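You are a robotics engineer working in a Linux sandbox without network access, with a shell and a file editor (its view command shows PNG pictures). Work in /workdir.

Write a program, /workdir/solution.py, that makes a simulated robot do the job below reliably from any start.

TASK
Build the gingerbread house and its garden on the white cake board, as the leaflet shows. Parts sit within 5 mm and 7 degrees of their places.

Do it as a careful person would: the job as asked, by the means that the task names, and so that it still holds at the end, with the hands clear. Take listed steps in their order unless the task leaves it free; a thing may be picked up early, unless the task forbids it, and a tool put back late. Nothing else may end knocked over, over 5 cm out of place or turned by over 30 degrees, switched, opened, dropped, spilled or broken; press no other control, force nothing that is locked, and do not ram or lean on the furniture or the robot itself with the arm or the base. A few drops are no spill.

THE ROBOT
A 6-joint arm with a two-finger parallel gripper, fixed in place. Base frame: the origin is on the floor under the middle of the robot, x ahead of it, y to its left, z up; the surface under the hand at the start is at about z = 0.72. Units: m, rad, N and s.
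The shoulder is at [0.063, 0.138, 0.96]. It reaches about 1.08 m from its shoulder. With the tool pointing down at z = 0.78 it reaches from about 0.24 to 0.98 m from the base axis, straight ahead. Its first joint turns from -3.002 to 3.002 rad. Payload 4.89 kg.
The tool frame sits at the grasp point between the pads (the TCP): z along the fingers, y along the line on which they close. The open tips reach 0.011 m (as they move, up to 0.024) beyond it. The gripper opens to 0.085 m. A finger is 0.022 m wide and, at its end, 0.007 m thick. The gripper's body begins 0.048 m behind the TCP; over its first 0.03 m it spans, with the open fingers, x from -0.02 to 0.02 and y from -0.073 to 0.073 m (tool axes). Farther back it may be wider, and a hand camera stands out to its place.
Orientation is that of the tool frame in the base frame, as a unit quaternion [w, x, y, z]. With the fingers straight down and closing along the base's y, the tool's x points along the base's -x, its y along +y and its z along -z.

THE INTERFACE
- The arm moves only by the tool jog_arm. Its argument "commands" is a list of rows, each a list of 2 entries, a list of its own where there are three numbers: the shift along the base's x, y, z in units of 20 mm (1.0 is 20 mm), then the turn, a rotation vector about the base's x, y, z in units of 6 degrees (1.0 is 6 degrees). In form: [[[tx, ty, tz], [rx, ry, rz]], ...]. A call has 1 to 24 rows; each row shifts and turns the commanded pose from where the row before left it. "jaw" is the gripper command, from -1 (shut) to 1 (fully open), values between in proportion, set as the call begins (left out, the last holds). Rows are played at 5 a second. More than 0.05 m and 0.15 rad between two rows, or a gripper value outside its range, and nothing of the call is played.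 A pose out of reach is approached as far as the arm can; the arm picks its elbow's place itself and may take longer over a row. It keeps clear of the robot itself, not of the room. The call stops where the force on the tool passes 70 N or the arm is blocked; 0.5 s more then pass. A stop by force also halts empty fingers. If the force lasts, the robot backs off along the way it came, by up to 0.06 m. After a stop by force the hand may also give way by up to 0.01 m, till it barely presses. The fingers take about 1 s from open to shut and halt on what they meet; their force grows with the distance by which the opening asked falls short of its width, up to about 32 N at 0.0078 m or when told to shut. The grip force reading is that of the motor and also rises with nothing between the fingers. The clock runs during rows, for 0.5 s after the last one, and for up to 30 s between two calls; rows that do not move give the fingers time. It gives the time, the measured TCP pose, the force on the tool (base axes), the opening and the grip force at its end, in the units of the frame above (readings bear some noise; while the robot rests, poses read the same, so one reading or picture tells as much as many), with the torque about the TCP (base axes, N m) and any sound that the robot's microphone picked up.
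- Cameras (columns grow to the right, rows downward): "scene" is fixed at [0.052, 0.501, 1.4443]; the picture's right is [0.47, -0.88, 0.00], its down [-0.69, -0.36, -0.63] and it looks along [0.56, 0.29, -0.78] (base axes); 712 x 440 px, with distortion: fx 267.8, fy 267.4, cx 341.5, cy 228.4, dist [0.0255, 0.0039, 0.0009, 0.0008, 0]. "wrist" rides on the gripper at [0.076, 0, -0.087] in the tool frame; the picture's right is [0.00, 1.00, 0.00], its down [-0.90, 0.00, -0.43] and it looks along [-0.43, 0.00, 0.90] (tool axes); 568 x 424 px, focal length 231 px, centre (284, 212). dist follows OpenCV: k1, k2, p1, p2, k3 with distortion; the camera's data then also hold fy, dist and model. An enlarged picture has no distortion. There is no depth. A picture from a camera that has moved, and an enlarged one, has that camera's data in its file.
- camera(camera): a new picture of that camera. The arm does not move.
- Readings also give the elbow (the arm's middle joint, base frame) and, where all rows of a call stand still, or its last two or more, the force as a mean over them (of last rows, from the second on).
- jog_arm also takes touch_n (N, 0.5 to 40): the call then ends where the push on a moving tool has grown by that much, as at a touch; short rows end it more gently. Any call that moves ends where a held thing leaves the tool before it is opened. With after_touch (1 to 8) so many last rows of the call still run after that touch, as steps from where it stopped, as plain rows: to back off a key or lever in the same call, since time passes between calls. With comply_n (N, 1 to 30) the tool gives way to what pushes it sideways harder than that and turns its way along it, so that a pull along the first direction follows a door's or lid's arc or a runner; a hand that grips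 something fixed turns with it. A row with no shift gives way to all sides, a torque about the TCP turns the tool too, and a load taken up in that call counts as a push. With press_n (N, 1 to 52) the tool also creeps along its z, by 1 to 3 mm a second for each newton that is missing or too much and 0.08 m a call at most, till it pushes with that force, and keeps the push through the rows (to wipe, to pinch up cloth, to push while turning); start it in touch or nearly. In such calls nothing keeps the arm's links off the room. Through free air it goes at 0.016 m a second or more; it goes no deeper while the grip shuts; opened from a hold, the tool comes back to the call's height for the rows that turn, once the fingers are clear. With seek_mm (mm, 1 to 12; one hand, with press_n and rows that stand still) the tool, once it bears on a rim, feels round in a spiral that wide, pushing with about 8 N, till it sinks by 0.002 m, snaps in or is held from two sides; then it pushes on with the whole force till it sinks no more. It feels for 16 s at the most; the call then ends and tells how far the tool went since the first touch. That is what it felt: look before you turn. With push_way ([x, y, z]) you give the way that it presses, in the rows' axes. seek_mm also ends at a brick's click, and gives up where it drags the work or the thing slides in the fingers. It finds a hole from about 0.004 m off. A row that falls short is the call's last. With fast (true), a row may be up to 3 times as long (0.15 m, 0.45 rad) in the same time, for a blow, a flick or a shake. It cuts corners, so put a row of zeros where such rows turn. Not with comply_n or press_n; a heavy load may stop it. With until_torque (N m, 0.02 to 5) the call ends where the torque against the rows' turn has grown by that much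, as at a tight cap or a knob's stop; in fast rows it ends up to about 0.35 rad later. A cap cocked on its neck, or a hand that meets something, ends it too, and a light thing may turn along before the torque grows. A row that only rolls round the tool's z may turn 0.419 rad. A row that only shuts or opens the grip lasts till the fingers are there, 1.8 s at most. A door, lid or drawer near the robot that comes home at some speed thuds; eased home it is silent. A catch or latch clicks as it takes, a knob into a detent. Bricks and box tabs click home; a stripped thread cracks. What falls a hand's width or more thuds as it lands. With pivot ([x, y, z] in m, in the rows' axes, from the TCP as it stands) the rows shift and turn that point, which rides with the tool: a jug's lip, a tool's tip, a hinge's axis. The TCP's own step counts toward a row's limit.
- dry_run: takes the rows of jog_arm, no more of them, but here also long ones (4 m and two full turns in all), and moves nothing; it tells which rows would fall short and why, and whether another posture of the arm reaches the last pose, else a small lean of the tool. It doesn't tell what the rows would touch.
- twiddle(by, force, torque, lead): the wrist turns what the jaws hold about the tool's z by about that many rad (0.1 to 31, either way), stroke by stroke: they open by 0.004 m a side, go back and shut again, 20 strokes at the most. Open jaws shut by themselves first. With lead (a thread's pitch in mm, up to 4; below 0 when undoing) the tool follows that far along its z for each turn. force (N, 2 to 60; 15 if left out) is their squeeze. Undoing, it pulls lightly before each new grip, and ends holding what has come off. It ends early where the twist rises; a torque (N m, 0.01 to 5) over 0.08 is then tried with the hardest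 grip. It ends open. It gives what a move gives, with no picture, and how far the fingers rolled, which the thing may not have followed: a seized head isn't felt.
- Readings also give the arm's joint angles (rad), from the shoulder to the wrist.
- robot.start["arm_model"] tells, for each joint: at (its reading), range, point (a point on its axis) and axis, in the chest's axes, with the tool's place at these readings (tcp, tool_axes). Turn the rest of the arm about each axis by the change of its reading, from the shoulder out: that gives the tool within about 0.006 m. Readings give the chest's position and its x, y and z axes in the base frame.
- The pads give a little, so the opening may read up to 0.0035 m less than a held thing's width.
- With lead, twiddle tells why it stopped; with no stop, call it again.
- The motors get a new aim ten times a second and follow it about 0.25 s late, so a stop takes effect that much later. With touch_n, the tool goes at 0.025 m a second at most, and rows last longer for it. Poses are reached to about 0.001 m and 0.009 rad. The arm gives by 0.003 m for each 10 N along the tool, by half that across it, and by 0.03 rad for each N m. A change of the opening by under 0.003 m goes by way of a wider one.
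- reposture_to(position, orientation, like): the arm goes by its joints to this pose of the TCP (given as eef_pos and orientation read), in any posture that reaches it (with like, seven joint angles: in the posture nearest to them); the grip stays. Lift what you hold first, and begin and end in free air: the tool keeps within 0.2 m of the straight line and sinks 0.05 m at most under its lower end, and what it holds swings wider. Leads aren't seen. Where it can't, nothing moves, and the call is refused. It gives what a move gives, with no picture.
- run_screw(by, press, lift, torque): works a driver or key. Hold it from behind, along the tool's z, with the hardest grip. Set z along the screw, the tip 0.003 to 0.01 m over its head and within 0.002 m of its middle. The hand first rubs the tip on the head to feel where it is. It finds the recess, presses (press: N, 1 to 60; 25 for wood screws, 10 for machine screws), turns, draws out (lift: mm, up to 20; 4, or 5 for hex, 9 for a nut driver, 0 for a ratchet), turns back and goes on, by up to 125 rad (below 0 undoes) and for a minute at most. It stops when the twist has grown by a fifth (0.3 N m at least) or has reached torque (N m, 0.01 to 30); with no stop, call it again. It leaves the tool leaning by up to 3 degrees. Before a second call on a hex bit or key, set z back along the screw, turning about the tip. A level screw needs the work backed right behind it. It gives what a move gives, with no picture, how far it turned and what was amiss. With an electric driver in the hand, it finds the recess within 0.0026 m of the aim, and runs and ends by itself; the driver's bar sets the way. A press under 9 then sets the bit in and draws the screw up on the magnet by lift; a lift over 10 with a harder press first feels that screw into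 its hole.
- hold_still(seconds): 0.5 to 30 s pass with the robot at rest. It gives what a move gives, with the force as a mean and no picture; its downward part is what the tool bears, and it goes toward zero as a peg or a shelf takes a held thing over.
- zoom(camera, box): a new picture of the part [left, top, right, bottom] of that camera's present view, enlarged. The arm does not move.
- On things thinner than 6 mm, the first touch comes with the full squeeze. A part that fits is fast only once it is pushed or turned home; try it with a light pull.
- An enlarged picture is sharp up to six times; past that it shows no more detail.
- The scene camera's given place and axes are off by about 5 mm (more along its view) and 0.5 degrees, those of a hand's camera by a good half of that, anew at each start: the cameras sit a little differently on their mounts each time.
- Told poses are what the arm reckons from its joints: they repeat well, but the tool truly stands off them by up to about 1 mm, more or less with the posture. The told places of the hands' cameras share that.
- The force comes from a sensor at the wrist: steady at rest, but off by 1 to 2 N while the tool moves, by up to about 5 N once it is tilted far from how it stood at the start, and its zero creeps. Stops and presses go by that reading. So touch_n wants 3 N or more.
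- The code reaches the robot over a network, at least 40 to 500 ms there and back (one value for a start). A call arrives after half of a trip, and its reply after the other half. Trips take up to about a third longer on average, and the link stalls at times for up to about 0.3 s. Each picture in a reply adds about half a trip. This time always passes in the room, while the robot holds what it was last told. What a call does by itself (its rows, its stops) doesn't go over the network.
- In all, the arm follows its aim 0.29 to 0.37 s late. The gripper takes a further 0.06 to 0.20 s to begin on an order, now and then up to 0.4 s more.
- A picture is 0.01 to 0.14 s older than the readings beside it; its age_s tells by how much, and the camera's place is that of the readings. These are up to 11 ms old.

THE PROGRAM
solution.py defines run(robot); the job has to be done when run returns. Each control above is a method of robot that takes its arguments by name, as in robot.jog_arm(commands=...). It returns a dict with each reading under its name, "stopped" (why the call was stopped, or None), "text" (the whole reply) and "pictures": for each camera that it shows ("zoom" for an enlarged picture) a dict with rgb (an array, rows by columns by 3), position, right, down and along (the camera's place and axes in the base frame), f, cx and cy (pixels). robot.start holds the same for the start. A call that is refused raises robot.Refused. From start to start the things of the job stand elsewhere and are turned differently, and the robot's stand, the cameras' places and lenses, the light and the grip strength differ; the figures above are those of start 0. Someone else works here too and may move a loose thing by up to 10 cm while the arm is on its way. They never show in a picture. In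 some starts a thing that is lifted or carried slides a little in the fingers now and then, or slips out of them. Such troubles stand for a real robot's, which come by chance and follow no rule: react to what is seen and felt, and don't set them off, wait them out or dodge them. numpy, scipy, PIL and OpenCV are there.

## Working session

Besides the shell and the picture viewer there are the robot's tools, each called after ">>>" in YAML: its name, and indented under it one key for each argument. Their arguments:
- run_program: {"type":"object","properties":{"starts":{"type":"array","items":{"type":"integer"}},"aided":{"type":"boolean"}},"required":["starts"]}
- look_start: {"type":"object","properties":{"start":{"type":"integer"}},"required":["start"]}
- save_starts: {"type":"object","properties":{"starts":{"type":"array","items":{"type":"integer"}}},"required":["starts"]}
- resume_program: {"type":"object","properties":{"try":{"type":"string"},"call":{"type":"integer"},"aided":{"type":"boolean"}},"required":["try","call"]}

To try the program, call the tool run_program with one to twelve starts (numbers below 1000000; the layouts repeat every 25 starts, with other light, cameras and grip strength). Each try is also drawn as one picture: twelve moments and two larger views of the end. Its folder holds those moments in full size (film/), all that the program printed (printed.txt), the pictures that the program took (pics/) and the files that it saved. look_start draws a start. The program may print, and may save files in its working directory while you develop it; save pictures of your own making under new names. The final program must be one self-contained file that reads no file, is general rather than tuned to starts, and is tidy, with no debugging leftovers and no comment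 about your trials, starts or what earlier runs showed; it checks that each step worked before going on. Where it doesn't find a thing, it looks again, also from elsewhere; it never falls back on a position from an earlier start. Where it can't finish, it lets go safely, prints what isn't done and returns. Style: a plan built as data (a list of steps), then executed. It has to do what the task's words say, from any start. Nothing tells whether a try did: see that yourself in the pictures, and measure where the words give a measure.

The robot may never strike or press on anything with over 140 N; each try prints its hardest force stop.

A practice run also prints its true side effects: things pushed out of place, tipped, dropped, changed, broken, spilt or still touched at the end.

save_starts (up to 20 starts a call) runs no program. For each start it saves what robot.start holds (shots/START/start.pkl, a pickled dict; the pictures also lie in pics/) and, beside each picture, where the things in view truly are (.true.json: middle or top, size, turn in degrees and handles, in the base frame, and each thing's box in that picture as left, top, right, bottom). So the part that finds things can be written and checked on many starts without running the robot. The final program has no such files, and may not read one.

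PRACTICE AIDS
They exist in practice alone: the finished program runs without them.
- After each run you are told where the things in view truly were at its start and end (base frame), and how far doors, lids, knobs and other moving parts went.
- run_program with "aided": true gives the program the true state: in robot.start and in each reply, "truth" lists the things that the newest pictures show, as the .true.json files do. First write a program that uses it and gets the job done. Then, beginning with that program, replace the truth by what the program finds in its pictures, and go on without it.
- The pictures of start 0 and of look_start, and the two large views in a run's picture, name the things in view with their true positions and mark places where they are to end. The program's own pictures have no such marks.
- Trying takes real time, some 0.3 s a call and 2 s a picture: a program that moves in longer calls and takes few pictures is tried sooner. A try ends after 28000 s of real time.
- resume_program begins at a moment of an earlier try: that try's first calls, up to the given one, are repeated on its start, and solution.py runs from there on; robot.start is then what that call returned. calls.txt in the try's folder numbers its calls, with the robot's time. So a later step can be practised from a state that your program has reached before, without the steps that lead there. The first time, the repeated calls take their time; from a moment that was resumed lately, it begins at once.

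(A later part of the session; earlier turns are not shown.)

```bash
cd /workdir; cat src/i_job.py; cat dev/spy.py; cat dev/st.py
```

```text
# ---------------------------------------------------------------- the job

@dataclass(eq=False)
class Step:
    name: str
    shape: Shape
    place: np.ndarray       # the part's pose on the cake board
    socket: float = 0.0     # how far it sinks into a slot, hole or well
    needs: tuple = ()       # the steps whose parts it rests on


def seat(name, shape, x, y, socket, yaw=0):
    return Step(name, shape, shift(x * MM, y * MM, -socket * MM) @ turn(0, 0, yaw * DEG), socket * MM)


def roof(name, side):
    place = shift(0, 35 * MM, RIDGE * MM) @ turn(0, side * PITCH, 0) @ shift(side * 37.5 * MM, 0, 0)
    return Step(name, ROOF, place, needs=("back gable", "front gable"))


def tree_tip(name, x, foot):
    return Step(name, TIP, shift(x * MM, -30 * MM, 0) @ turn(0, 0, np.pi / 2), 23 * MM, (foot,))


PLAN = [
    seat("back gable", GABLE, 0, 78, SLOT_DEEP),
    seat("front gable", GABLE, 0, -8, SLOT_DEEP),
    seat("left wall", WALL, -47, 35, SLOT_DEEP, 90),
    seat("right wall", WALL, 47, 35, SLOT_DEEP, 90),
    roof("left roof", -1),
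    roof("right roof", 1),
    Step("chimney", CHIMNEY, shift(0, 35 * MM, 86.5 * MM), needs=("left roof", "right roof")),
    seat("left lollipop", LOLLIPOP, -112, 75, HOLE_DEEP),
    seat("right lollipop", LOLLIPOP, 112, 75, HOLE_DEEP),
    seat("left tree foot", FOOT, -106, -30, SLOT_DEEP),
    seat("right tree foot", FOOT, 106, -30, SLOT_DEEP),
    tree_tip("left tree tip", -106, "left tree foot"),
    tree_tip("right tree tip", 106, "right tree foot"),
    seat("red gumdrop", GUMDROPS["red"], -22, -50, WELL_DEEP),
    seat("yellow gumdrop", GUMDROPS["yellow"], 22, -50, WELL_DEEP),
    seat("orange gumdrop", GUMDROPS["orange"], -22, -88, WELL_DEEP),
    seat("purple gumdrop", GUMDROPS["purple"], 22, -88, WELL_DEEP),
    seat("left fence", FENCE, -85, -92, SLOT_DEEP),
    seat("right fence", FENCE, 85, -92, SLOT_DEEP),
]


def nearest_spin(shape, goal, pose):
    """The goal, spun to the likeness of it that is nearest to a pose."""
    if shape.round:
        return frame(swing(pose[:3, 2], goal[:3, 2])[:3, :3] @ pose[:3, :3], goal[:3, 3])
    return min((goal @ spin for spin in spins(shape)), key=lambda spun: np.linalg.norm(offset(spun, pose)[3:]))


def error_of(shape, pose, goal):
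    """How far a part's middle is from where it would be at the goal, and by what angle it is turned."""
    goal = nearest_spin(shape, goal, pose)
    return np.linalg.norm(carry(pose, shape.middle) - carry(goal, shape.middle)), np.linalg.norm(offset(goal, pose)[3:])


@dataclass
class Load:
    """What the hand holds."""
    shape: Shape
    pinch: Pinch
    pose: np.ndarray        # in the tool's frame
    source: np.ndarray      # where it was taken from

    @property
    def points(self):
        return carry(self.pose, self.shape.sketch)


class Builder(Surveyor):
    """Carries out the steps."""

    def __init__(self, robot):
        super().__init__(robot)
        self.load, self.done = None, {}

    def build(self, step):
        """Gets a part into the step's place; returns None, or why it could not."""
        why = "its part did not come to sit right"
        if not all(name in self.done for name in step.needs):
            return "what it rests on is not there"
        for _ in range(7):
            try:
                if self.attempt(step):
                    return None
            except (Trouble, self.arm.robot.Refused) as trouble:
                why = str(trouble)
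                with suppress(Trouble, self.arm.robot.Refused):
                    self.recover()
        return why

    def attempt(self, step):
        """Takes a part to the step's place, or to a stop on the way there; returns whether the step is done."""
        thing, transfer = self.choose(step)
        final = error_of(step.shape, transfer.goal, self.scene.board @ step.place)[0] < MM
        self.take(thing, transfer)
        thing = self.put(transfer.goal, step if final else None)
        return final and self.check(step, thing)

    def choose(self, step):
        """A loose part for the step, freshly seen, and the way to take it."""
        scene, goal = self.scene, self.scene.board @ step.place
        if not scene.loose(step.shape) and scene.missing(step.shape):
            self.hunt([], [step.shape])
        for thing in sorted(scene.loose(step.shape), key=lambda part: (
                np.linalg.norm(part.middle - goal[:3, 3]) > 0.1, np.linalg.norm(part.middle - AXIS))):
            found, _ = self.sight(thing, slack_of((4, 4, 1), 5), 0.5)
            if found.merit < 0.5:
                self.lose(thing)
                raise Trouble("its part was not where it had been")
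            thing.pose = found.pose
            transfer = next_transfer(scene, thing.squared(), goal)
            if transfer:
                return thing, transfer
        raise Trouble("no part for it can be found and reached")

    def lose(self, thing):
        """Forgets where a part was and searches for it, first nearby."""
        self.scene.parts.remove(thing)
        self.hunt(self.search_round(thing.middle, 0.11 + thing.shape.radius / 2), [thing.shape])

    def take(self, thing, transfer):
        arm, scene, pinch = self.arm, self.scene, transfer.pinch
        back = shift(0, 0, -stand_off(thing.shape, transfer))
        arm.ready(pinch.open)
        self.travel(thing.pose @ transfer.hold @ back)
        view = arm.picture(np.vstack([thing.corners, disc(thing.middle, 0.025)]))
        found = refit(scene, thing, [view], slack_of((1.5, 1.5, 0.4), (1, 1, 2)), (3, 1.5, 0.6))
        if found.merit < 0.25 and found.share < 0.5:
            raise Trouble("its part was not under the hand")
        thing.pose = nearest_spin(thing.shape, found.pose, thing.pose)
        grasp = thing.pose @ transfer.hold
        arm.follow([grasp @ back])
        if arm.go(grasp, 4 * MM, touch_n=5):
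            if np.linalg.norm(step_between(arm.pose, grasp)[:3]) > 2.5 * MM:
                arm.go(grasp @ back, 0.01)
                raise Trouble("the fingers met something")
            arm.follow([moved(arm.aim, 0.7 * MM * UP)])
        arm.grip(pinch.shut)
        if arm.crash or not self.holds(pinch) or arm.opening > pinch.width + 3 * MM:
            thing.state = "broken" if arm.crash else "loose"
            arm.grip(pinch.open)
            arm.go(grasp @ back, 0.01)
            raise Trouble("the fingers did not get hold of its part")
        scene.parts.remove(thing)
        self.load = Load(thing.shape, pinch, inverse(transfer.hold), thing.pose)
        if arm.go(moved(arm.aim, (Obstacles(scene).lift_to_clear(thing.shape, thing.pose) + 0.012) * UP), 5 * MM):
            raise Trouble(arm.stopped)

    def holds(self, pinch):
        return self.arm.squeeze > 1.2 and self.arm.opening > pinch.width - 3.5 * MM

    def sight_load(self, goal, radius, loosely):
        """A picture of the load and what is under it; mends the load's pose in the hand and returns the view."""
        arm, load = self.arm, self.load
        if not self.holds(load.pinch):
            raise Trouble("its part slipped out of the fingers")
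        held = Thing(load.shape, arm.pose @ load.pose)
        view = arm.picture(np.vstack([held.corners, disc(carry(goal, load.shape.middle * (1, 1, 0)), radius)]), 1.05)
        held.pose = arm.pose @ load.pose
        about = frame(arm.pose[:3, :3], carry(held.pose, load.pinch.spots.mean(0)))
        play = load.pinch.play
        slack = slack_of((2, 0.6, 2), (play, 4, play)) if loosely else slack_of((0.7, 0.4, 0.7), (play / 2, 1, play / 2))
        found = fit_shape(load.shape, held.pose, [view], slack, (6, 4, 2, 1, 0.4) if loosely else (2, 1, 0.4),
                          {view: view.hand}, about=about)
        if found.good(0.35, 8):
            load.pose = inverse(arm.pose) @ found.pose
        return view

    def track_board(self, view, loosely):
        """Mends the cake board's pose from a view; returns False if it plainly is not where it was."""
        scene = self.scene
        hidden = scene.hidden(view)
        if self.load:
            hidden |= cv2.dilate(view.silhouette(self.load.shape.solids, view.tool @ self.load.pose), np.ones((7, 7), np.uint8))
        slack = slack_of((2, 2, 0.6), (0.1, 0.1, 0.5)) if loosely else slack_of((0.8, 0.8, 0.3), (0.1, 0.1, 0.15))
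        found = fit_board(scene.board, [view], slack, (3, 1.5, 0.6) if loosely else (1.5, 0.6), {view: hidden})
        if found.good(0.4, 8):
            scene.move_board(found.pose)
        return found.sought < 40 or found.share > 0.25

    def put(self, goal, step=None):
        """Sets the load down at a goal, which rides on the cake board if it is a step's; returns the thing."""
        arm, scene, load = self.arm, self.scene, self.load
        on_board, socket = inverse(scene.board) @ goal, step.socket if step else 0.0
        lift = Obstacles(scene).lift_to_clear(load.shape, goal)

        def over(height):
            """The aim that brings the load so high over its goal."""
            now = arm.pose @ load.pose
            wanted = nearest_spin(load.shape, scene.board @ on_board if step else goal, now)
            return moved(wanted, height * UP) @ inverse(now) @ arm.aim

        def height():
            return arm.aim[2, 3] - over(0)[2, 3]

        self.travel(moved(goal, (lift + 0.018) * UP) @ inverse(load.pose), load.points)
        for tries in range(4):
            view = self.sight_load(goal, 0.09, True)
            if step and not self.track_board(view, True):
                raise Trouble("the cake board was not where it had been")
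            arm.go(over(lift + 0.015), 0.01, 0.06)
            if not arm.go(over(lift + 4 * MM), 2.5 * MM, touch_n=4):
                if socket:
                    self.track_board(self.sight_load(goal, 0.04, False), False)
                    arm.follow([over(lift + 3 * MM)])
                arm.go(over(-4 * MM), 1.5 * MM, touch_n=3)
                if socket and 2 * MM < height() < lift + 2 * MM and self.holds(load.pinch):
                    arm.follow([arm.aim] * 3, press_n=4, seek_mm=2 + tries, push_way=[0, 0, -1])
            if height() < min(max(3 * MM, socket / 2), 7 * MM):
                return self.release()
            arm.go(moved(arm.aim, (lift + 0.018 - height()) * UP), 5 * MM)
        raise Trouble("its part would not go into its place")

    def release(self):
        """Opens the fingers and draws them back; returns the thing that was held."""
        arm, load = self.arm, self.load
        thing = Thing(load.shape, arm.pose @ load.pose)
        self.scene.parts.append(thing)
        self.load = None
        arm.grip(load.pinch.open)
        arm.go(arm.aim @ shift(0, 0, -stand_off(load.shape, Transfer(load.pinch, inverse(load.pose), thing.pose, 0))), 8 * MM)
        return thing

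    def check(self, step, thing):
        """Looks whether a part sits in the step's place, and notes it."""
        scene = self.scene
        thing.pose, thing.state = nearest_spin(step.shape, scene.board @ step.place, thing.pose), "placed"
        found, view = self.sight(thing, slack_of(2, 3), 0.42)
        self.track_board(view, True)
        distance, angle = error_of(step.shape, found.pose, scene.board @ step.place)
        if distance < 4 * MM and angle < 6 * DEG if found.merit > 0.42 else found.fill > 0.85:
            self.done[step.name] = thing
            return True
        thing.state = "loose"
        self.done.pop(step.name, None)
        if found.merit > 0.42:
            thing.pose = found.pose
        else:
            self.lose(thing)
        return False

    def recover(self):
        """After trouble: gets the hand empty and free."""
        arm, load = self.arm, self.load
        if load is None:
            return
        arm.follow([arm.aim])
        if self.holds(load.pinch):
            self.put(load.source)
            return
        self.load = None
        thing = Thing(load.shape, arm.pose @ load.pose)
        self.scene.parts.append(thing)
        arm.go(moved(arm.aim, 0.03 * UP))
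        self.lose(thing)


def run(robot):
    builder = Builder(robot)
    try:
        builder.survey()
    except Trouble as trouble:
        print(f"Nothing is built: {trouble}.")
        return
    faults = {step: builder.build(step) for step in PLAN}
    for step, why in faults.items():
        if why:
            print(f"Not done: {step.name} ({why}).")
    if not any(faults.values()):
        print("The house and its garden are built.")


# ================================================================ SPY (development only)
import pickle, time, traceback, warnings
warnings.filterwarnings('ignore',message='Gimbal')
T0=time.time()
class Abort(Exception): pass
LOG=open('log.txt','w'); EVENTS=[]; STATE=dict(pic=0,calls=0,b=None)
def log(*a):
    print(*a,file=LOG); LOG.flush()
def r3(v,k=1e3,n=1): return (np.asarray(v)*k).round(n).tolist()
def shw(T): return r3(T[:3,3]), np.degrees(Rotation.from_matrix(T[:3,:3]).as_euler('xyz')).round(1).tolist()
def dif(a,b,at=(0,0,0)):
    return r3(carry(b,at)-carry(a,at),1e3,2), np.degrees(step_between(a,b)[3:]).round(1).tolist()
def wrap(owner,name):
    def deco(f):
        old=getattr(owner,name) if isinstance(owner,type) else owner[name]
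        def new(*a,**k): return f(old,*a,**k)
        if isinstance(owner,type): setattr(owner,name,new)
        else: owner[name]=new
        return new
    return deco
def snapshot(b):
    sc=b.scene; ld=getattr(b,'load',None)
    return dict(things=[(t.shape.name,t.pose.copy(),t.state) for t in list(sc.furniture.values())+sc.parts],wall=sc.wall,top=sc.top,
                seat=b.arm.lens.seat,mount=b.arm.lens.mount,white=b.arm.lens.white,calls=STATE['calls'],pic=STATE['pic'],aim=b.arm.aim,
                load=ld and (ld.shape.name,PINCHES[ld.shape].index(ld.pinch),ld.pose,ld.source))
def event(kind,**k):
    EVENTS.append(dict(kind=kind,**snapshot(STATE['b']),**k))
def dump(): pickle.dump(EVENTS,open('events.pkl','wb'))
@wrap(Surveyor,'__init__')
def _(old,self,robot):
    STATE['b']=self; old(self,robot)
@wrap(Arm,'note')
def _(old,self,reply):
    old(self,reply)
    if reply is not self.robot.start: STATE['calls']+=1
    if STATE['calls']>900 or time.time()-T0>3300: raise Abort('cap')
    for l in reply['text'].split('\n'):
        if 'heard' in l: log('      !!',l)
@wrap(Arm,'follow')
def _(old,self,poses,**o):
    r=old(self,poses,**o)
    if r or (o and o.get('jaw') not in (1,-1)): log('      c%d t%.0f follow'%(STATE['calls'],self.reply['clock']),len(poses),{k:(round((v+1)*42.5,1) if k=='jaw' else v) for k,v in o.items()},'z %.1f'%(self.pose[2,3]*1e3),'F',self.force.round(1).tolist(),'open %.1f sq %.1f'%(self.opening*1e3,self.squeeze),(r or '')[:90])
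    return r
@wrap(Arm,'picture')
def _(old,self,*a,**k):
    v=old(self,*a,**k); STATE['pic']+=1; STATE['calls']+=1; v.index=STATE['pic']; v.call=STATE['calls']; v.opening=self.opening
    return v
def vinfo(views): return [(v.call,v.opening) for v in views]
@wrap(Surveyor,'survey')
def _(old,self):
    t=time.process_time()
    try: old(self)
    finally:
        sc=self.scene; log('SURVEY done c%d t%.0f cpu %.0f'%(STATE['calls'],self.arm.reply['clock'],time.process_time()-t),'seat',r3(offset(np.eye(4),self.arm.lens.seat)),'white',self.arm.lens.white.round(2),'missing',[s.name for s in KIT if sc.missing(s)],'wall',sc.wall is not None and shw(sc.wall))
        for t in list(sc.furniture.values())+sc.parts: log('    ',t.shape.name,r3(t.middle),shw(t.pose)[1])
        event('survey'); dump()
@wrap(Surveyor,'search_round')
def _(old,self,point,radius):
    n=len(self.scene.parts); r=old(self,point,radius)
    log('   search_round c%d'%STATE['calls'],r3(point,1e3,0),round(radius,2),'found',[(p.shape.name,r3(p.middle,1e3,0)) for p in self.scene.parts[n:]],'leads',len(r)); return r
@wrap(Surveyor,'sight')
def _(old,self,thing,*a,**k):
    STATE['sighted']=old(self,thing,*a,**k); return STATE['sighted']
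@wrap(globals(),'refit')
def _(old,scene,thing,views,slack,reaches,hidden=None):
    f=old(scene,thing,views,slack,reaches,hidden); m=f.merit
    if hidden is None:
        log('   refit c%d'%views[0].call,thing.shape.name,'merit %.2f fill %.2f n %d/%d'%(m,f.fill,f.count,f.sought),'moved',*dif(thing.pose,f.pose,thing.shape.body))
        event('refit',name=thing.shape.name,views=vinfo(views),prior=thing.pose,fitted=f.pose,slack=slack,reaches=reaches)
    return f
@wrap(globals(),'next_transfer')
def _(old,scene,thing,goal,stops=2):
    t=time.process_time(); tr=old(scene,thing,goal,stops)
    if stops==2:
        if tr:
            a,b=thing.pose@tr.hold,tr.goal@tr.hold
            log('   plan cpu %.1f'%(time.process_time()-t),'from',r3(thing.middle,1e3,0),'up %.2f'%thing.pose[2,2],'lean %.0f>%.0f cost %.2f'%(angle_between(a[:3,2],-UP)/DEG,angle_between(b[:3,2],-UP)/DEG,tr.cost),'hold',*shw(tr.hold),'PARK' if np.linalg.norm(tr.goal[:3,3]-goal[:3,3])>MM else '')
        else: log('   plan NONE cpu %.1f'%(time.process_time()-t)); event('noplan',name=thing.shape.name,prior=thing.pose,goal=goal)
    return tr
@wrap(globals(),'fit_shape')
def _(old,*a,**k):
    f=old(*a,**k); STATE['fit']=f; return f
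@wrap(globals(),'fit_board')
def _(old,*a,**k):
    f=old(*a,**k); STATE['fitb']=f; return f
@wrap(Builder,'sight_load')
def _(old,self,*a,**k):
    ld=self.load; before=ld.pose; v=old(self,*a,**k); f=STATE['fit']; T=self.arm.pose
    log('   load c%d share %.2f n %d'%(v.call,f.share,f.count),'grip pt',r3(carry(ld.pose,ld.pinch.spots.mean(0))-carry(before,ld.pinch.spots.mean(0)),1e3,2),'turn(tool)',np.degrees(step_between(before,ld.pose)[3:]).round(1).tolist(),'foot(world)',dif(T@before,T@ld.pose)[0])
    event('load',name=ld.shape.name,views=vinfo([v]),prior=T@before,fitted=T@ld.pose)
    return v
@wrap(Builder,'track_board')
def _(old,self,view,*a,**k):
    before=self.scene.board; r=old(self,view,*a,**k); f=STATE['fitb']
    log('   board c%d share %.2f n %d'%(view.call,f.share,f.count),*dif(before,self.scene.board),r)
    event('board',views=vinfo([view]),prior=before,fitted=self.scene.board)
    return r
@wrap(Builder,'release')
def _(old,self,*a,**k):
    st=STATE.get('step'); now=self.arm.pose@self.load.pose
    if st: log('   release: on board',*shw(inverse(self.scene.board)@now),'off',*dif(nearest_spin(st.shape,self.scene.board@st.place,now),now))
    return old(self,*a,**k)
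@wrap(Builder,'check')
def _(old,self,step,thing,*a,**k):
    r=old(self,step,thing,*a,**k); f=STATE['sighted'][0]; d,an=error_of(thing.shape,f.pose,self.scene.board@step.place)
    log('   CHECK',step.name,r,'%.1f mm %.1f deg'%(d*1e3,an/DEG),*shw(inverse(self.scene.board)@f.pose)); return r
@wrap(Builder,'attempt')
def _(old,self,step,*a,**k):
    STATE['step']=step
    log('STEP',step.name,'c%d t%.0f real %.0f'%(STATE['calls'],self.arm.reply['clock'],time.time()-T0)); event('attempt',step=step.name); dump()
    try: return old(self,step,*a,**k)
    except (Trouble,self.arm.robot.Refused) as e:
        log('   TROUBLE',type(e).__name__,e); raise
@wrap(Builder,'build')
def _(old,self,step):
    why=old(self,step)
    if why: raise Abort(step.name+': '+why)
@wrap(Surveyor,'hunt')
def _(old,self,leads,shapes):
    if STATE.get('step'): self.sweeps_left=min(self.sweeps_left,STATE.get('sweeps',0))
    return old(self,leads,shapes)
@wrap(globals(),'run')
def _(old,robot):
    t=time.time()
    try: old(robot)
    except Abort as e: log('ABORT',e); print('ABORT',e)
    except Exception:
        log(traceback.format_exc()); print(traceback.format_exc()[-400:])
    finally:
        log('END c%d t%.0f real %.0f'%(STATE['calls'],STATE['b'].arm.reply['clock'],time.time()-t)); event('end'); dump()
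"""st.py RUNPREFIX [filter]: one line per attempt"""
import sys,glob,re
flt=sys.argv[2] if len(sys.argv)>2 else ''
for d in sorted(glob.glob(f'/workdir/runs/{sys.argv[1]}*')):
    txt=open(d+'/log.txt').read()
    for blk in txt.split('\nSTEP ')[1:]:
        L=blk.split('\n'); name=re.match(r'(.*) c\d+',L[0]).group(1)
        if not re.search(flt,name): continue
        out=[]
        for l in L[1:]:
            m=re.search(r'lean (\d+)>(\d+)',l)
            if m: out.append('%s>%s%s'%(*m.groups(),'P' if 'PARK' in l else ''))
            m=re.search(r'load c(\d+) share (\S+) n \d+ grip pt \[(.*?)\] turn\(tool\) \[(.*?)\]',l)
            if m and len([o for o in out if o.startswith('L')])<1: out.append('L%s(%s|%s)'%(m.group(1),' '.join('%.1f'%float(x) for x in m.group(3).split(',')),m.group(4).replace(',','')))
            m=re.search(r"follow (\d+) \{'touch_n': 3\}.*?(stopped in row (\d+)|$)",l)
            if m: out.append('d%s/%s'%(m.group(3),m.group(1)))
            if 'seek_mm' in l: out.append('SEEK')
            m=re.search(r'release.* off \[(.*?)\]',l)
            if m: out.append('z%.1f'%float(m.group(1).split(',')[2]))
            m=re.search(r'CHECK .* (True|False) (\S+) mm (\S+) deg',l)
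            if m: out.append('%s %s/%s'%(m.group(1)[0],m.group(2),m.group(3)))
            if 'TROUBLE' in l: out.append('TR:'+l.split('Trouble',1)[-1][:25])
        print(d[-3:],name.replace('lollipop','lol').replace('right','R').replace('left','L'),*out)
```

View /workdir/start0/pics/000_scene.png

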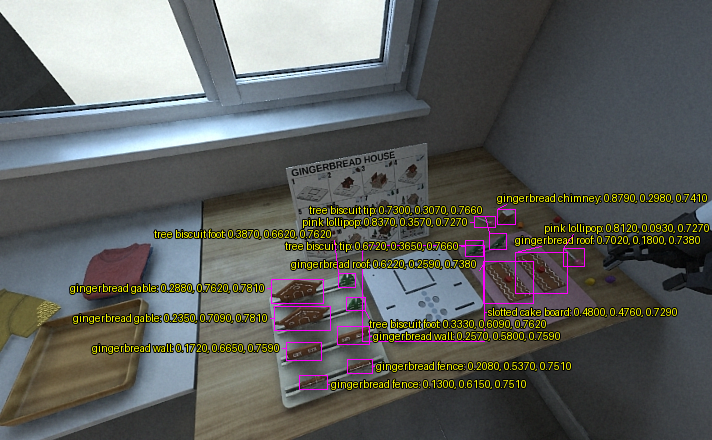

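```bash
cd /workdir; ls runs | tail -20; ls runs/023_start550 | head -20; cat dev/ev.py dev/pr.py dev/lib.py dev/exp14.py; grep -v "refit\|^     [a-z]" runs/023_start551/log.txt | head -90 | cut -c1-220
```

```text
020_start400
020_start475
021_start250
021_start300
021_start400
022_start300
022_start325
022_start400
022_start500
022_start525
023_start550
023_start551
023_start552
023_start553
023_start554
023_start558
023_start559
023_start562
024_start550
025_start550
calls.txt
events.pkl
film
film.png
log.txt
pics
printed.txt
solution.py
"""ev.py RUN call [call...] : overlays of the fits at those calls"""
from lib import *
import pickle,sys,glob
from PIL import Image
NAMES={s.name:s for s in list(KIT)+[BOARD,RACK,MAT,LEAFLET]}
def rundir(r): return r if os.path.isdir(r) else sorted(glob.glob(f'/workdir/runs/{r}' if '_' in r else f'/workdir/runs/*_start{r}'))[-1]
def events(r): return pickle.load(open(rundir(r)+'/events.pkl','rb'))
def scene_of(e):
    sc=Scene(); sc.top=e['top']; sc.wall=e['wall']; sc.clutter=0
    for n,p,placed in e['things']:
        sh=NAMES[n]
        if sh in KIT: sc.parts.append(Thing(sh,p,{True:'placed',False:'loose'}.get(placed,placed)))
        else: sc.furniture[sh]=Thing(sh,p)
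    return sc
def lens_of(e):
    l=Lens(); l.seat,l.mount,l.white=e['seat'],e['mount'],e['white']; return l
@lru_cache(None)
def picfiles(d):
    calls=[int(l.split()[0]) for l in open(d+'/calls.txt') if l.split()[-1] in ('zoom','camera')]
    files=sorted((f for f in glob.glob(d+'/pics/*.png') if not os.path.basename(f).startswith('000_')),key=lambda f:int(os.path.basename(f).split('_')[0]))
    if len(calls)!=len(files): print('pictures',len(files),'calls',len(calls))
    return dict(zip(calls,files))
def view_of(r,call,lens,opening=0.085):
    p=picfiles(rundir(r))[call]; d=json.load(open(p[:-4]+'.json'))
    d['rgb']=np.array(Image.open(p).convert('RGB')); v=View(d,lens,opening); v.call=call; return v
def nearest(E,call): 
    return min(E,key=lambda e:abs(e['calls']-call))
def outline(im,v,shape,pose,col,z=1):
    eye=carry(inverse(pose),v.pose[:3,3])
    for s in shape.solids:
        a,b=s.rim(eye)
        for p,q in zip(v.project(carry(pose,a)),v.project(carry(pose,b))):
            cv2.line(im,tuple(np.clip(p*z*8,-3e4,3e4).astype(int)),tuple(np.clip(q*z*8,-3e4,3e4).astype(int)),col,1,cv2.LINE_AA,3)
def bright(v): return float(np.clip(150/np.percentile(v.rgb.mean(2),75),1,3))
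def picture(r,call,E=None,z=1):
    E=E or events(r); es=[e for e in E if any(c==call for c,_ in e.get('views',[]))]
    e=es[0] if es else nearest(E,call); op=dict(e.get('views',[])).get(call,0.085)
    v=view_of(r,call,lens_of(e),op); sc=scene_of(e); marks=[]; pose=np.eye(4)
    if es and 'name' in e:
        sh=NAMES[e['name']]; pose=e['fitted']; th=next((t for t in sc.parts if np.allclose(t.pose,e['prior'])),None)
        marks=outline_marks(v,sh.solids,pose,2.5,sc.hidden(v,th) if th else v.hand,floor_under(sc,th) if th else -np.inf)
    im=overlay(v,marks,pose,gain=bright(v),z=z)
    if es and 'name' in e and len(sum([list(m.weights) for m in marks],[]))<25: outline(im,v,sh,pose,(255,0,255),z)
    cv2.putText(im,str(call),(4,16),0,0.55,(0,0,0),3); cv2.putText(im,str(call),(4,16),0,0.55,(255,255,255),1)
    return im
if __name__=='__main__':
    r=sys.argv[1]; E=events(r); ims=[picture(r,int(c),E) for c in sys.argv[2:]]
    vis.mosaic(ims,'/workdir/pics/m.png',2 if len(ims) in (2,4) else 3,True,scale=1 if len(ims)<=4 else 0.8)
"""pr.py RUN:call ... : crops with the prior (magenta) and fitted (cyan) outlines"""
from ev import *
ims=[]
for a in sys.argv[1:]:
    r,c=a.split(':'); c=int(c); E=events(r); e=[e for e in E if any(k==c for k,_ in e.get('views',[])) and 'name' in e][0]
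    v=view_of(r,c,lens_of(e),dict(e['views'])[c]); sh=NAMES[e['name']]; z=2
    im=cv2.resize(np.clip(v.rgb[:,:,::-1]*bright(v),0,255).astype(np.uint8),None,fx=z,fy=z,interpolation=cv2.INTER_CUBIC); raw=im.copy()
    outline(im,v,sh,e['prior'],(255,0,255),z); outline(im,v,sh,e['fitted'],(255,255,0),z)
    u=v.project(carry(e['prior'],sh.corners))*z; u=u[(u>0).all(1)&(u<v.size*z).all(1)]
    x=int(np.clip(u[:,0].mean(),70,im.shape[1]-70)); y=int(np.clip(u[:,1].min()-60,0,im.shape[0]-420))
    ims.append(np.hstack([k[y:y+420,x-70:x+70][::-1,::-1] for k in (raw,im)]))
    ims[-1]=np.ascontiguousarray(ims[-1]); cv2.putText(ims[-1],a,(4,16),0,0.55,(255,255,255),1)
cv2.imwrite('/workdir/pics/m.png',np.hstack(ims))
import glob,sys,os
sys.path.insert(0,'/workdir/dev')
_src=''.join(open(p).read() for p in sorted(glob.glob('/workdir/src/*.py')))
open('/workdir/dev/_built.py','w').write(_src)
from _built import *
import vis,json,time
def overlay(view,marks_or_none,pose,solids=None,gain=1.4,z=2):
    im=cv2.resize(np.clip(view.rgb[:,:,::-1]*gain,0,255).astype(np.uint8),None,fx=z,fy=z,interpolation=cv2.INTER_LINEAR)
    for c in cv2.findContours(view.hand,cv2.RETR_LIST,cv2.CHAIN_APPROX_NONE)[0]: cv2.polylines(im,[c*z],True,(255,128,0),1)
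    for m in marks_or_none:
        u=view.project(carry(pose,m.points)); e=m.errors(pose)
        for p,w,ee in zip(u,m.weights,e):
            cv2.circle(im,(int(p[0]*z),int(p[1]*z)),1,(0,255,0) if w>0 and abs(ee)<1.2 else (0,255,255) if w>0 else (0,0,255),-1)
    return im
def show(T): return (T[:3,3]*1e3).round(2).tolist(), np.degrees(Rotation.from_matrix(T[:3,:3]).as_euler('xyz')).round(2).tolist()

import pickle
def run(robot):
    arm=Arm(robot); out=[]
    home=frame(turn(0,0,45*DEG)[:3,:3]@POINT_DOWN[:3,:3],(0.47,0.45,0.86))
    arm.follow(sweep(arm.aim,moved(home,0.1*UP))); arm.go(home); arm.note(robot.hold_still(seconds=1))
    spot=carry(home,(0.0,0,0.122)); first=None
    def rec(tag,pic):
        nonlocal first
        foot=carry(arm.pose,(0,0,0.08))-carry(home,(0,0,0.08)); cmd=arm.aim[:3,3]-home[:3,3]; seen=''
        if pic:
            v=arm.picture(disc(spot,0.04)); g=np.stack(np.meshgrid(np.arange(-150,150),np.arange(-150,150),[0]),-1)[:,:,0]*0.2*MM+spot
            im=v.read(v.rgb,v.project(g)).mean(2).astype(np.float32)
            if first is None: first=im
            s,_=cv2.phaseCorrelate(cv2.GaussianBlur(first,(0,0),2),cv2.GaussianBlur(im,(0,0),2),cv2.createHanningWindow((300,300),cv2.CV_32F)); seen=np.round(np.array(s)*0.2,2).tolist()
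            seen=(seen,np.round((carry(v.tool,(0,0,0.08))-carry(home,(0,0,0.08)))[:2]*1e3,2).tolist())
        out.append('%s cmd %s got %s %s'%(tag,np.round(cmd[:2]*1e3,1).tolist(),np.round(foot[:2]*1e3,1).tolist(),seen))
    rec('0',1)
    for d in [(.3,0,0)]*6+[(-.3,0,0)]*5:
        arm.go(moved(arm.aim,np.array(d)*MM)); rec('s',1)
    for d in [(.3,0,0)]*4+[(0,.3,0)]*4+[(0,-.3,0)]*4:
        t=moved(arm.aim,np.array(d)*MM); arm.follow([moved(t,3*MM*UP),t,t]); rec('hop',0)
    for d in [(0,0,0)]*2+[(.3,0,0)]*3+[(0,.3,0)]*3+[(0,-.3,0)]*3:
        t=moved(arm.aim,np.array(d)*MM); arm.follow([moved(t,(-3*MM,3*MM,3*MM)),t,t]); rec('diag',0)
    print('\n'.join(out))
   search_round c36 [435.0, 291.0, 729.0] 0.08 found [] leads 1
   search_round c40 [683.0, 69.0, 720.0] 0.14 found [] leads 0
   search_round c44 [556.0, 197.0, 720.0] 0.14 found [] leads 0
   search_round c48 [430.0, 325.0, 720.0] 0.14 found [('orange gumdrop', [435.0, 291.0, 729.0])] leads 0
SURVEY done c48 t83 cpu 23 seat [-0.1, 1.3, -2.0, 2.3, 1.7, 4.0] white [-0.16  0.1 ] missing [] wall ([842.4, 47.3, 720.0], [0.0, 0.0, -44.3])
STEP back gable c48 t83 real 140
   plan cpu 0.8 from [203.0, 748.0, 781.0] up 1.00 lean 0>0 cost 0.23 hold [-0.0, 0.0, 89.9] [180.0, 0.0, 0.0] 
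      c52 t91 follow 1 {'jaw': 12.0} z 889.9 F [0.3, -0.3, -0.1] open 12.2 sq 0.1 
      c56 t99 follow 13 {'touch_n': 5} z 818.1 F [-0.1, 0.0, 0.0] open 12.2 sq 0.1 
      c57 t100 follow 1 {'jaw': 4.5} z 818.2 F [0.2, -0.1, -0.1] open 6.1 sq 8.3 
   load c61 share 0.97 n 90 grip pt [0.59, 0.36, -0.39] turn(tool) [0.1, -0.1, 0.2] foot(world) [-0.18, 0.5, 0.39]
   board c61 share 1.00 n 253 [-0.11, 0.39, 0.12] [-0.0, -0.0, -0.0] True
      c63 t114 follow 5 {'touch_n': 4} z 832.4 F [0.2, -0.3, -0.7] open 6.1 sq 8.1 
   load c64 share 0.98 n 110 grip pt [0.0, -0.03, -0.05] turn(tool) [-0.0, 0.1, -0.0] foot(world) [-0.1, 0.09, 0.05]
   board c64 share 1.00 n 234 [-0.0, 0.16, -0.01] [-0.0, -0.0, 0.0] True
      c66 t119 follow 16 {'touch_n': 3} z 813.9 F [-0.4, -0.2, -0.1] open 6.1 sq 8.1 stopped in row 16: the force on the tool changed by as much as was asked; the commanded po
   release: on board [-0.4, 79.0, -13.7] [-0.3, -0.1, -180.0] off [0.41, 1.03, 0.26] [0.2, -0.2, 0.0]
      c67 t120 follow 1 {'jaw': 12.0} z 813.9 F [-0.1, -0.2, -0.2] open 12.2 sq 0.0 
   board c71 share 1.00 n 238 [-0.29, -0.37, -0.17] [-0.0, 0.0, 0.0] True
   CHECK back gable True 0.5 mm 0.2 deg [-0.1, 78.6, -13.8] [-0.1, 0.1, 179.9]
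STEP front gable c71 t128 real 196
   plan cpu 0.8 from [257.0, 800.0, 781.0] up 1.00 lean 0>0 cost 0.24 hold [-0.0, 0.0, 89.9] [180.0, 0.0, 0.0] 
      c75 t137 follow 1 {'jaw': 12.0} z 889.3 F [-0.2, -0.2, 0.2] open 12.2 sq 0.1 
      c79 t144 follow 13 {'touch_n': 5} z 817.2 F [-0.1, 0.2, 0.2] open 12.2 sq 0.1 
      c80 t145 follow 1 {'jaw': 4.5} z 817.4 F [0.1, 0.5, 0.2] open 6.1 sq 7.7 
   load c84 share 0.90 n 85 grip pt [1.26, 0.34, -0.56] turn(tool) [0.1, -0.8, 0.1] foot(world) [-0.0, 0.34, 0.56]
   board c84 share 0.99 n 226 [0.48, -0.02, 0.11] [-0.0, 0.0, -0.0] True
      c86 t158 follow 5 {'touch_n': 4} z 831.9 F [0.1, -0.2, -0.4] open 6.1 sq 8.3 
   load c87 share 0.98 n 111 grip pt [0.02, -0.02, -0.11] turn(tool) [0.0, 0.0, 0.0] foot(world) [-0.08, -0.01, 0.11]
   board c87 share 1.00 n 228 [0.04, 0.06, -0.07] [0.0, 0.0, -0.0] True
      c89 t163 follow 16 {'touch_n': 3} z 813.4 F [-0.5, 0.3, 0.5] open 6.1 sq 8.4 stopped in row 16: the force on the tool changed by as much as was asked; the commanded po
   release: on board [-0.6, -7.6, -13.9] [-0.1, -0.0, -180.0] off [-0.17, 0.72, 0.13] [0.1, -0.0, 0.0]
      c90 t165 follow 1 {'jaw': 12.0} z 813.4 F [-0.3, 0.2, 0.2] open 12.2 sq 0.1 
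   board c94 share 1.00 n 258 [-0.28, -0.32, -0.18] [0.0, 0.0, 0.0] True
   CHECK front gable True 0.6 mm 0.2 deg [-0.4, -7.4, -13.7] [-0.2, -0.1, -180.0]
STEP left wall c94 t173 real 243
   plan cpu 0.7 from [222.0, 619.0, 758.0] up 1.00 lean 1>0 cost 0.22 hold [-0.0, 0.0, 62.9] [180.0, 0.0, 0.0] 
      c98 t180 follow 1 {'jaw': 12.0} z 858.3 F [-0.0, 0.1, 0.0] open 12.2 sq 0.0 
      c102 t186 follow 9 {'touch_n': 5} z 791.9 F [-0.3, 0.2, 0.0] open 12.2 sq 0.1 
      c103 t187 follow 1 {'jaw': 4.5} z 792.0 F [0.1, 0.4, 0.0] open 6.1 sq 8.2 
   load c106 share 0.90 n 52 grip pt [0.76, 0.25, 0.2] turn(tool) [0.1, 1.5, 0.2] foot(world) [-1.56, -1.27, -0.18]
   board c106 share 1.00 n 107 [0.02, -0.12, 0.1] [-0.0, -0.0, -0.0] True
      c108 t196 follow 5 {'touch_n': 4} z 845.1 F [-0.1, -0.1, -0.4] open 6.1 sq 8.0 
   load c109 share 0.97 n 76 grip pt [0.07, 0.04, -0.07] turn(tool) [0.0, 0.1, -0.0] foot(world) [-0.1, -0.07, 0.07]
   board c109 share 1.00 n 51 [-0.22, 0.19, -0.0] [0.0, 0.0, 0.0] True
      c112 t206 follow 41 {'touch_n': 3} z 788.5 F [0.0, -0.1, 0.0] open 6.1 sq 8.5 stopped in row 15: the force on the tool changed by as much as was asked; the commanded po
   release: on board [-46.5, 35.1, -12.5] [0.2, -0.5, -89.9] off [0.45, -0.33, 1.5] [-0.5, 0.2, 0.1]
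      c113 t208 follow 1 {'jaw': 12.0} z 788.5 F [-0.2, -0.0, 0.0] open 12.2 sq 0.0 
   board c117 share 1.00 n 124 [0.11, 0.36, 0.08] [-0.0, -0.0, -0.0] True
   CHECK left wall True 0.8 mm 1.0 deg [-46.8, 34.5, -13.6] [-0.9, -0.3, -89.8]
STEP right wall c117 t214 real 297
   plan cpu 0.6 from [139.0, 706.0, 759.0] up 1.00 lean 1>0 cost 0.21 hold [-0.0, 0.0, 62.9] [180.0, 0.0, 0.0] 
      c121 t222 follow 1 {'jaw': 12.0} z 858.7 F [-0.2, -0.2, -0.0] open 12.2 sq 0.0 
      c125 t229 follow 9 {'touch_n': 5} z 791.5 F [-0.1, 0.2, 0.5] open 12.2 sq 0.1 
      c126 t230 follow 1 {'jaw': 4.5} z 791.6 F [0.0, 0.0, 0.2] open 6.1 sq 7.9 
   load c129 share 0.88 n 49 grip pt [0.3, 0.23, -0.42] turn(tool) [-0.0, 1.5, 0.2] foot(world) [-1.23, -0.88, 0.44]
   board c129 share 1.00 n 78 [0.25, -0.17, -0.04] [0.0, 0.0, 0.0] True
      c131 t240 follow 5 {'touch_n': 4} z 844.2 F [0.0, 0.7, 0.4] open 6.1 sq 7.4 
   load c132 share 0.93 n 74 grip pt [0.03, 0.03, 0.13] turn(tool) [0.0, 0.1, -0.0] foot(world) [-0.07, -0.04, -0.13]
   board c132 share 1.00 n 12 [-0.14, 0.01, -0.01] [0.0, 0.0, -0.0] True
      c135 t251 follow 42 {'touch_n': 3} z 787.8 F [0.9, 0.4, -0.3] open 6.1 sq 7.8 stopped in row 16: the force on the tool changed by as much as was asked; the commanded po
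   release: on board [46.8, 35.2, -12.8] [-0.2, -0.2, -90.3] off [0.02, 0.25, 1.2] [-0.0, 0.3, -0.3]
      c136 t252 follow 1 {'jaw': 12.0} z 787.8 F [0.1, 0.0, -0.1] open 12.2 sq 0.1 
   board c140 share 0.99 n 84 [0.26, -0.13, 0.01] [0.0, 0.0, -0.0] True
   CHECK right wall True 0.9 mm 0.5 deg [46.5, 34.9, -13.5] [0.5, -0.0, -90.0]
STEP left roof c140 t259 real 351
   plan cpu 2.4 from [571.0, 317.0, 731.0] up 1.00 lean 20>20 cost 0.87 hold [0.2, -0.0, 34.3] [180.0, 20.0, 180.0] 
      c144 t269 follow 1 {'jaw': 30.0} z 840.5 F [0.3, 0.2, -0.2] open 30.0 sq 0.0 
      c148 t277 follow 7 {'touch_n': 5} z 763.1 F [0.1, 0.2, 0.4] open 30.0 sq 0.1 
      c149 t278 follow 1 {'jaw': 15.0} z 763.2 F [-0.0, 0.4, 0.6] open 17.5 sq 8.0 
   load c152 share 0.80 n 153 grip pt [0.07, 0.23, 0.26] turn(tool) [-0.0, 0.3, 0.1] foot(world) [-0.03, -0.31, -0.18]
   board c152 share 0.99 n 114 [-0.33, -0.12, 0.11] [-0.0, 0.0, 0.1] True
      c154 t287 follow 5 {'touch_n': 4} z 836.3 F [-0.1, 0.0, -0.7] open 17.5 sq 7.5 
      c155 t289 follow 6 {'touch_n': 3} z 831.9 F [0.0, -0.1, -0.3] open 17.5 sq 7.6 stopped in row 6: the force on the tool changed by as much as was asked; the commanded pos
   release: on board [-28.1, 35.0, 67.5] [0.4, 40.0, -179.5] off [0.42, -0.46, 0.56] [-0.2, 0.3, 0.2]
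      c156 t290 follow 1 {'jaw': 30.0} z 831.9 F [-0.1, 0.0, -0.3] open 29.6 sq 0.0 
   board c160 share 0.99 n 96 [-0.16, 0.2, 0.01] [-0.0, 0.0, -0.0] True
   CHECK left roof True 0.7 mm 0.1 deg [-29.4, 35.1, 66.8] [-0.1, 40.1, 179.9]
STEP right roof c160 t297 real 396
   plan cpu 2.4 from [799.0, 161.0, 725.0] up 1.00 lean 17>20 cost 0.86 hold [0.2, -0.0, 34.3] [180.0, 20.0, 180.0] 
      c164 t307 follow 1 {'jaw': 30.0} z 832.0 F [-0.1, -0.0, -0.2] open 30.0 sq 0.2 
      c168 t312 follow 7 {'touch_n': 5} z 756.4 F [0.1, 0.1, 0.7] open 30.0 sq 0.1 
      c169 t313 follow 1 {'jaw': 15.0} z 757.1 F [0.2, 0.4, 3.0] open 17.5 sq 7.9 
   load c172 share 0.74 n 139 grip pt [0.12, 0.21, -1.17] turn(tool) [-0.4, 1.0, -1.1] foot(world) [0.23, 0.06, 1.28]
   board c172 share 1.00 n 103 [0.42, -0.06, 0.05] [-0.0, -0.0, -0.0] True
      c174 t322 follow 5 {'touch_n': 4} z 835.3 F [-0.1, 1.0, 0.2] open 17.5 sq 8.5 
      c175 t324 follow 7 {'touch_n': 3} z 830.2 F [-0.1, 0.5, 0.2] open 17.5 sq 8.6 stopped in row 7: the force on the tool changed by as much as was asked; the commanded pos
   release: on board [28.5, 35.1, 66.9] [-0.2, 40.0, -0.2] off [-0.04, 0.24, 0.01] [-0.1, 0.1, -0.0]
      c176 t326 follow 1 {'jaw': 30.0} z 830.2 F [-0.2, 0.2, 0.1] open 30.0 sq 0.1 
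   board c180 share 1.00 n 93 [-0.05, -0.07, -0.06] [0.0, 0.0, 0.0] True
```

```bash
cd /workdir/dev; python3 st.py 023 | cut -c1-170 | grep -v "roof\|chimney" | head -80; grep -n "STEP.*tip" ../runs/023_*/log.txt | head
```

```text
550 back gable 0>0 L53(-0.7 -0.1 -0.2|0.1 -0.2 0.3) d8/16 SEEK z-1.1 T 0.8/0.2
550 front gable 0>0 L77(-0.8 0.2 -0.9|0.2 -0.4 0.0) d10/15 SEEK z-5.4 T 0.8/0.3
550 L wall 6>0 TR: the fingers met somethin
550 L wall 6>0 TR: the fingers met somethin
550 L wall 6>0 TR: the fingers met somethin
550 L wall 6>0 L130(-0.3 -0.0 -0.9|-0.3 0.8 0.2) d16/41 z0.5 T 0.9/0.9
550 R wall 1>0 L153(-0.8 0.0 0.7|-0.0 0.4 0.1) d16/41 z1.1 T 0.8/0.5
550 L lol 41>40 L240(0.4 -0.1 0.7|0.6 -1.0 -0.6) d7/14 SEEK z5.1 F 0.1/0.1
550 L lol 41>40 L269(0.9 -0.0 1.1|0.6 -0.6 -0.5) d7/14 SEEK z5.8 F 0.0/0.0
550 L lol TR: no part for it can be fo
550 L lol TR: no part for it can be fo
550 L lol TR: no part for it can be fo
550 L lol TR: no part for it can be fo
550 L lol TR: no part for it can be fo
551 back gable 0>0 L61(0.6 0.4 -0.4|0.1 -0.1 0.2) d16/16 z0.3 T 0.5/0.2
551 front gable 0>0 L84(1.3 0.3 -0.6|0.1 -0.8 0.1) d16/16 z0.1 T 0.6/0.2
551 L wall 1>0 L106(0.8 0.2 0.2|0.1 1.5 0.2) d15/41 z1.5 T 0.8/1.0
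551 R wall 1>0 L129(0.3 0.2 -0.4|-0.0 1.5 0.2) d16/42 z1.2 T 0.9/0.5
551 L lol 32>30 L213(-0.0 0.2 0.1|-0.3 0.2 0.2) d14/14 z-0.0 T 0.7/0.3
551 R lol TR: no part for it can be fo
551 R lol TR: no part for it can be fo
551 R lol TR: no part for it can be fo
551 R lol TR: no part for it can be fo
551 R lol TR: no part for it can be fo
551 R lol TR: no part for it can be fo
551 R lol TR: no part for it can be fo
552 back gable 0>0 L122(-0.8 -0.2 1.8|-0.0 1.5 -0.1) d13/15 SEEK z0.9 T 0.8/0.4
552 front gable 1>0 L145(-1.2 -0.3 -0.1|-0.0 -0.3 -0.0) d8/15 SEEK z-3.5 T 0.9/0.5
552 L wall 1>0 L168(-0.9 -0.2 -0.4|-0.2 -0.1 -0.1) d11/41 SEEK z-4.1 T 2.0/0.6
552 R wall 0>0 L192(-0.5 -0.3 1.3|-0.1 0.2 -0.1) d8/42 SEEK z0.7 T 0.7/0.3
552 L lol 32>40 L280(1.1 -0.1 1.0|0.4 -1.5 -0.4) d14/15 z1.1 T 3.5/1.0
552 R lol 21>60 L303(1.2 0.1 -0.5|-1.5 3.2 2.7) d6/15 SEEK z4.2 F 0.2/0.2
552 R lol 43>20 L330(-0.9 -0.1 0.5|-0.0 2.9 -0.1) d9/15 SEEK z-36.3 F 0.3/0.3
552 R lol 37>40 TR: the fingers met somethin
552 R lol 37>40 L371(1.2 -0.3 0.7|1.2 0.8 -0.9) d14/14 z-0.1 T 2.6/2.6
552 L tree foot 0>0 L393(-0.7 -0.2 -0.4|0.1 -0.9 -0.1) d14/14 z0.9 T 0.6/0.5
552 R tree foot 0>0 L416(-0.3 -0.2 0.2|0.0 -1.6 -0.1) d15/15 z-0.4 T 0.8/0.5
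552 L tree tip 0>0 L438(1.1 -0.2 0.9|-0.1 0.4 -0.0) d3/41 SEEK TR: the cake board was not w d13/13 z-10.5
552 L tree tip 0>0 L467(0.2 -0.2 -0.2|-0.4 1.0 -0.0) TR: the cake board was not w d14/14 z-10.5
552 L tree tip 0>0 L488(0.3 -0.2 0.1|-0.2 1.1 -0.0) TR: the cake board was not w d7/13 d7/13 d7/13 d6/13
552 L tree tip 8>0 L524(1.2 -0.2 0.9|0.1 0.3 -0.1) TR: the cake board was not w d5/12 d10/12 z-6.6
552 L tree tip 8>0 L552(1.4 -0.4 0.6|0.5 0.8 -0.2) TR: the cake board was not w d3/10 d4/10 d4/11 d4/11
552 L tree tip TR: no part for it can be fo L578(0.0 -0.1 0.0|-0.0 0.0 0.0) d4/11 d4/11 d3/10 d3/10
552 L tree tip TR: no part for it can be fo L600(0.1 0.0 -0.1|0.1 -0.0 -0.0) d3/11 d4/10 d3/10 d3/11
553 back gable 2>0 L57(0.9 0.3 -0.7|0.2 0.4 -0.1) d15/15 z0.1 T 0.7/0.2
553 front gable 10>10 L80(1.0 0.2 -0.6|0.1 0.3 -0.1) d15/16 z0.6 T 0.6/0.5
553 L wall 1>0 L102(0.2 0.2 -0.0|0.1 1.0 0.0) d16/41 z1.4 T 0.5/1.0
553 R wall 1>0 L125(0.1 0.1 0.3|-0.0 0.7 0.1) d17/41 z0.6 T 1.0/0.8
553 L lol 30>40 L210(0.0 0.0 0.0|0.0 0.0 0.0) d9/15 SEEK z-2.5 F 0.1/0.1
553 L lol 14>8P L240(0.0 0.0 0.0|0.0 0.0 0.0) d4/6 z7.7
553 L lol TR: its part was not where i
553 L lol 41>40 L270(-0.3 0.4 0.1|-4.1 -1.8 3.4) d15/15 z0.1 T 0.2/0.2
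553 R lol 10>18P L292(1.3 0.2 -0.4|0.1 -2.2 0.6) d7/7 z5.7
553 R lol 43>40 L311(-0.5 0.1 0.2|-0.3 -0.9 0.2) d14/14 z-0.1 T 3.0/2.6
553 L tree foot 0>0 L333(0.5 0.2 0.3|-0.0 -0.2 0.1) d14/15 z0.3 T 1.1/0.3
553 R tree foot 0>0 L356(0.6 0.1 -0.1|0.1 1.2 0.0) d15/15 z-0.7 T 0.5/0.5
553 L tree tip 0>0 L378(0.0 0.2 -0.1|-0.3 2.2 0.1) d20/41 SEEK d21/40 SEEK d3/40 SEEK TR: the cake board was not w dNone/14 z-14.2
553 L tree tip 1>0 TR: its part was not under t
553 L tree tip 1>0 TR: its part was not under t
553 L tree tip 1>0 TR: its part was not under t
553 L tree tip 1>0 TR: its part was not under t
553 L tree tip 1>0 TR: its part was not under t
553 L tree tip 1>0 TR: its part was not under t
554 back gable 0>0 L77(-0.9 0.7 -0.5|-0.2 -0.2 0.6) d8/16 SEEK z-1.6 T 0.9/0.2
554 front gable 10>10 L101(-1.2 0.6 -0.7|-0.0 3.6 0.7) d12/15 SEEK z0.3 T 3.5/4.7
554 L wall 1>0 L126(-0.2 0.8 -0.6|-0.0 0.6 0.6) d17/41 z0.3 T 0.8/0.8
554 R wall 1>0 L149(-0.1 0.8 0.1|0.1 0.4 0.5) d17/41 z0.8 T 1.2/0.5
558 back gable 1>0 L49(0.4 -0.4 -0.4|0.1 -0.2 -0.2) d14/15 z0.7 T 0.8/0.1
558 front gable 20>20 L72(-0.1 -0.3 0.1|-0.3 -0.4 -0.2) d13/15 SEEK z0.5 T 0.7/0.5
558 L wall 1>0 L95(0.6 -0.3 -0.3|0.0 1.1 -0.2) d9/41 SEEK z-0.1 T 1.0/0.5
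558 R wall 1>0 L119(-0.6 -0.3 -0.4|-0.1 -0.1 -0.3) d7/41 SEEK d15/41 SEEK z1.2 T 1.0/5.3
559 back gable 1>0 L49(-0.1 -0.1 -0.3|-0.0 -0.5 0.0) d7/15 SEEK z0.3 T 0.7/0.3
559 front gable 1>0 L73(-0.5 -0.1 0.0|0.1 -0.9 0.0) d7/15 SEEK z6.0 T 1.2/5.2
559 L wall 1>0 L100(-0.6 -0.2 0.2|-0.1 0.4 0.0) d15/41 z1.6 T 0.6/1.2
559 R wall 1>0 L123(-0.6 -0.2 0.5|0.0 0.8 0.1) d8/41 SEEK z-0.1 T 0.8/0.7
562 back gable 0>0 L78(0.1 -0.2 0.1|0.2 -0.5 -0.2) d15/15 z0.1 T 0.7/0.4
562 front gable 0>0 L100(0.6 -0.1 -0.1|0.2 -0.2 -0.2) d14/15 z0.1 T 2.7/1.5
562 L wall 1>0 L122(-0.2 -0.1 0.8|0.2 1.0 -0.1) d16/41 z0.9 T 0.8/0.8
562 R wall 1>0 L145(0.2 -0.3 0.1|0.0 1.4 0.2) d9/41 SEEK z-5.5 T 0.7/0.5
562 L lol 19>18P L241(1.2 0.0 0.6|0.0 -0.8 -0.3) d6/7 z7.9
../runs/023_start552/log.txt:285:STEP left tree tip c426 t860 real 1087
../runs/023_start552/log.txt:307:STEP left tree tip c454 t922 real 1207
../runs/023_start552/log.txt:322:STEP left tree tip c475 t962 real 1265
../runs/023_start552/log.txt:344:STEP left tree tip c510 t1019 real 1359
../runs/023_start552/log.txt:362:STEP left tree tip c538 t1067 real 1434
../runs/023_start552/log.txt:384:STEP left tree tip c575 t1124 real 1510
../runs/023_start552/log.txt:398:STEP left tree tip c597 t1149 real 1544
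../runs/023_start553/log.txt:272:STEP left tree tip c366 t656 real 827
../runs/023_start553/log.txt:308:STEP left tree tip c411 t775 real 1089
../runs/023_start553/log.txt:314:STEP left tree tip c418 t788 real 1099
```

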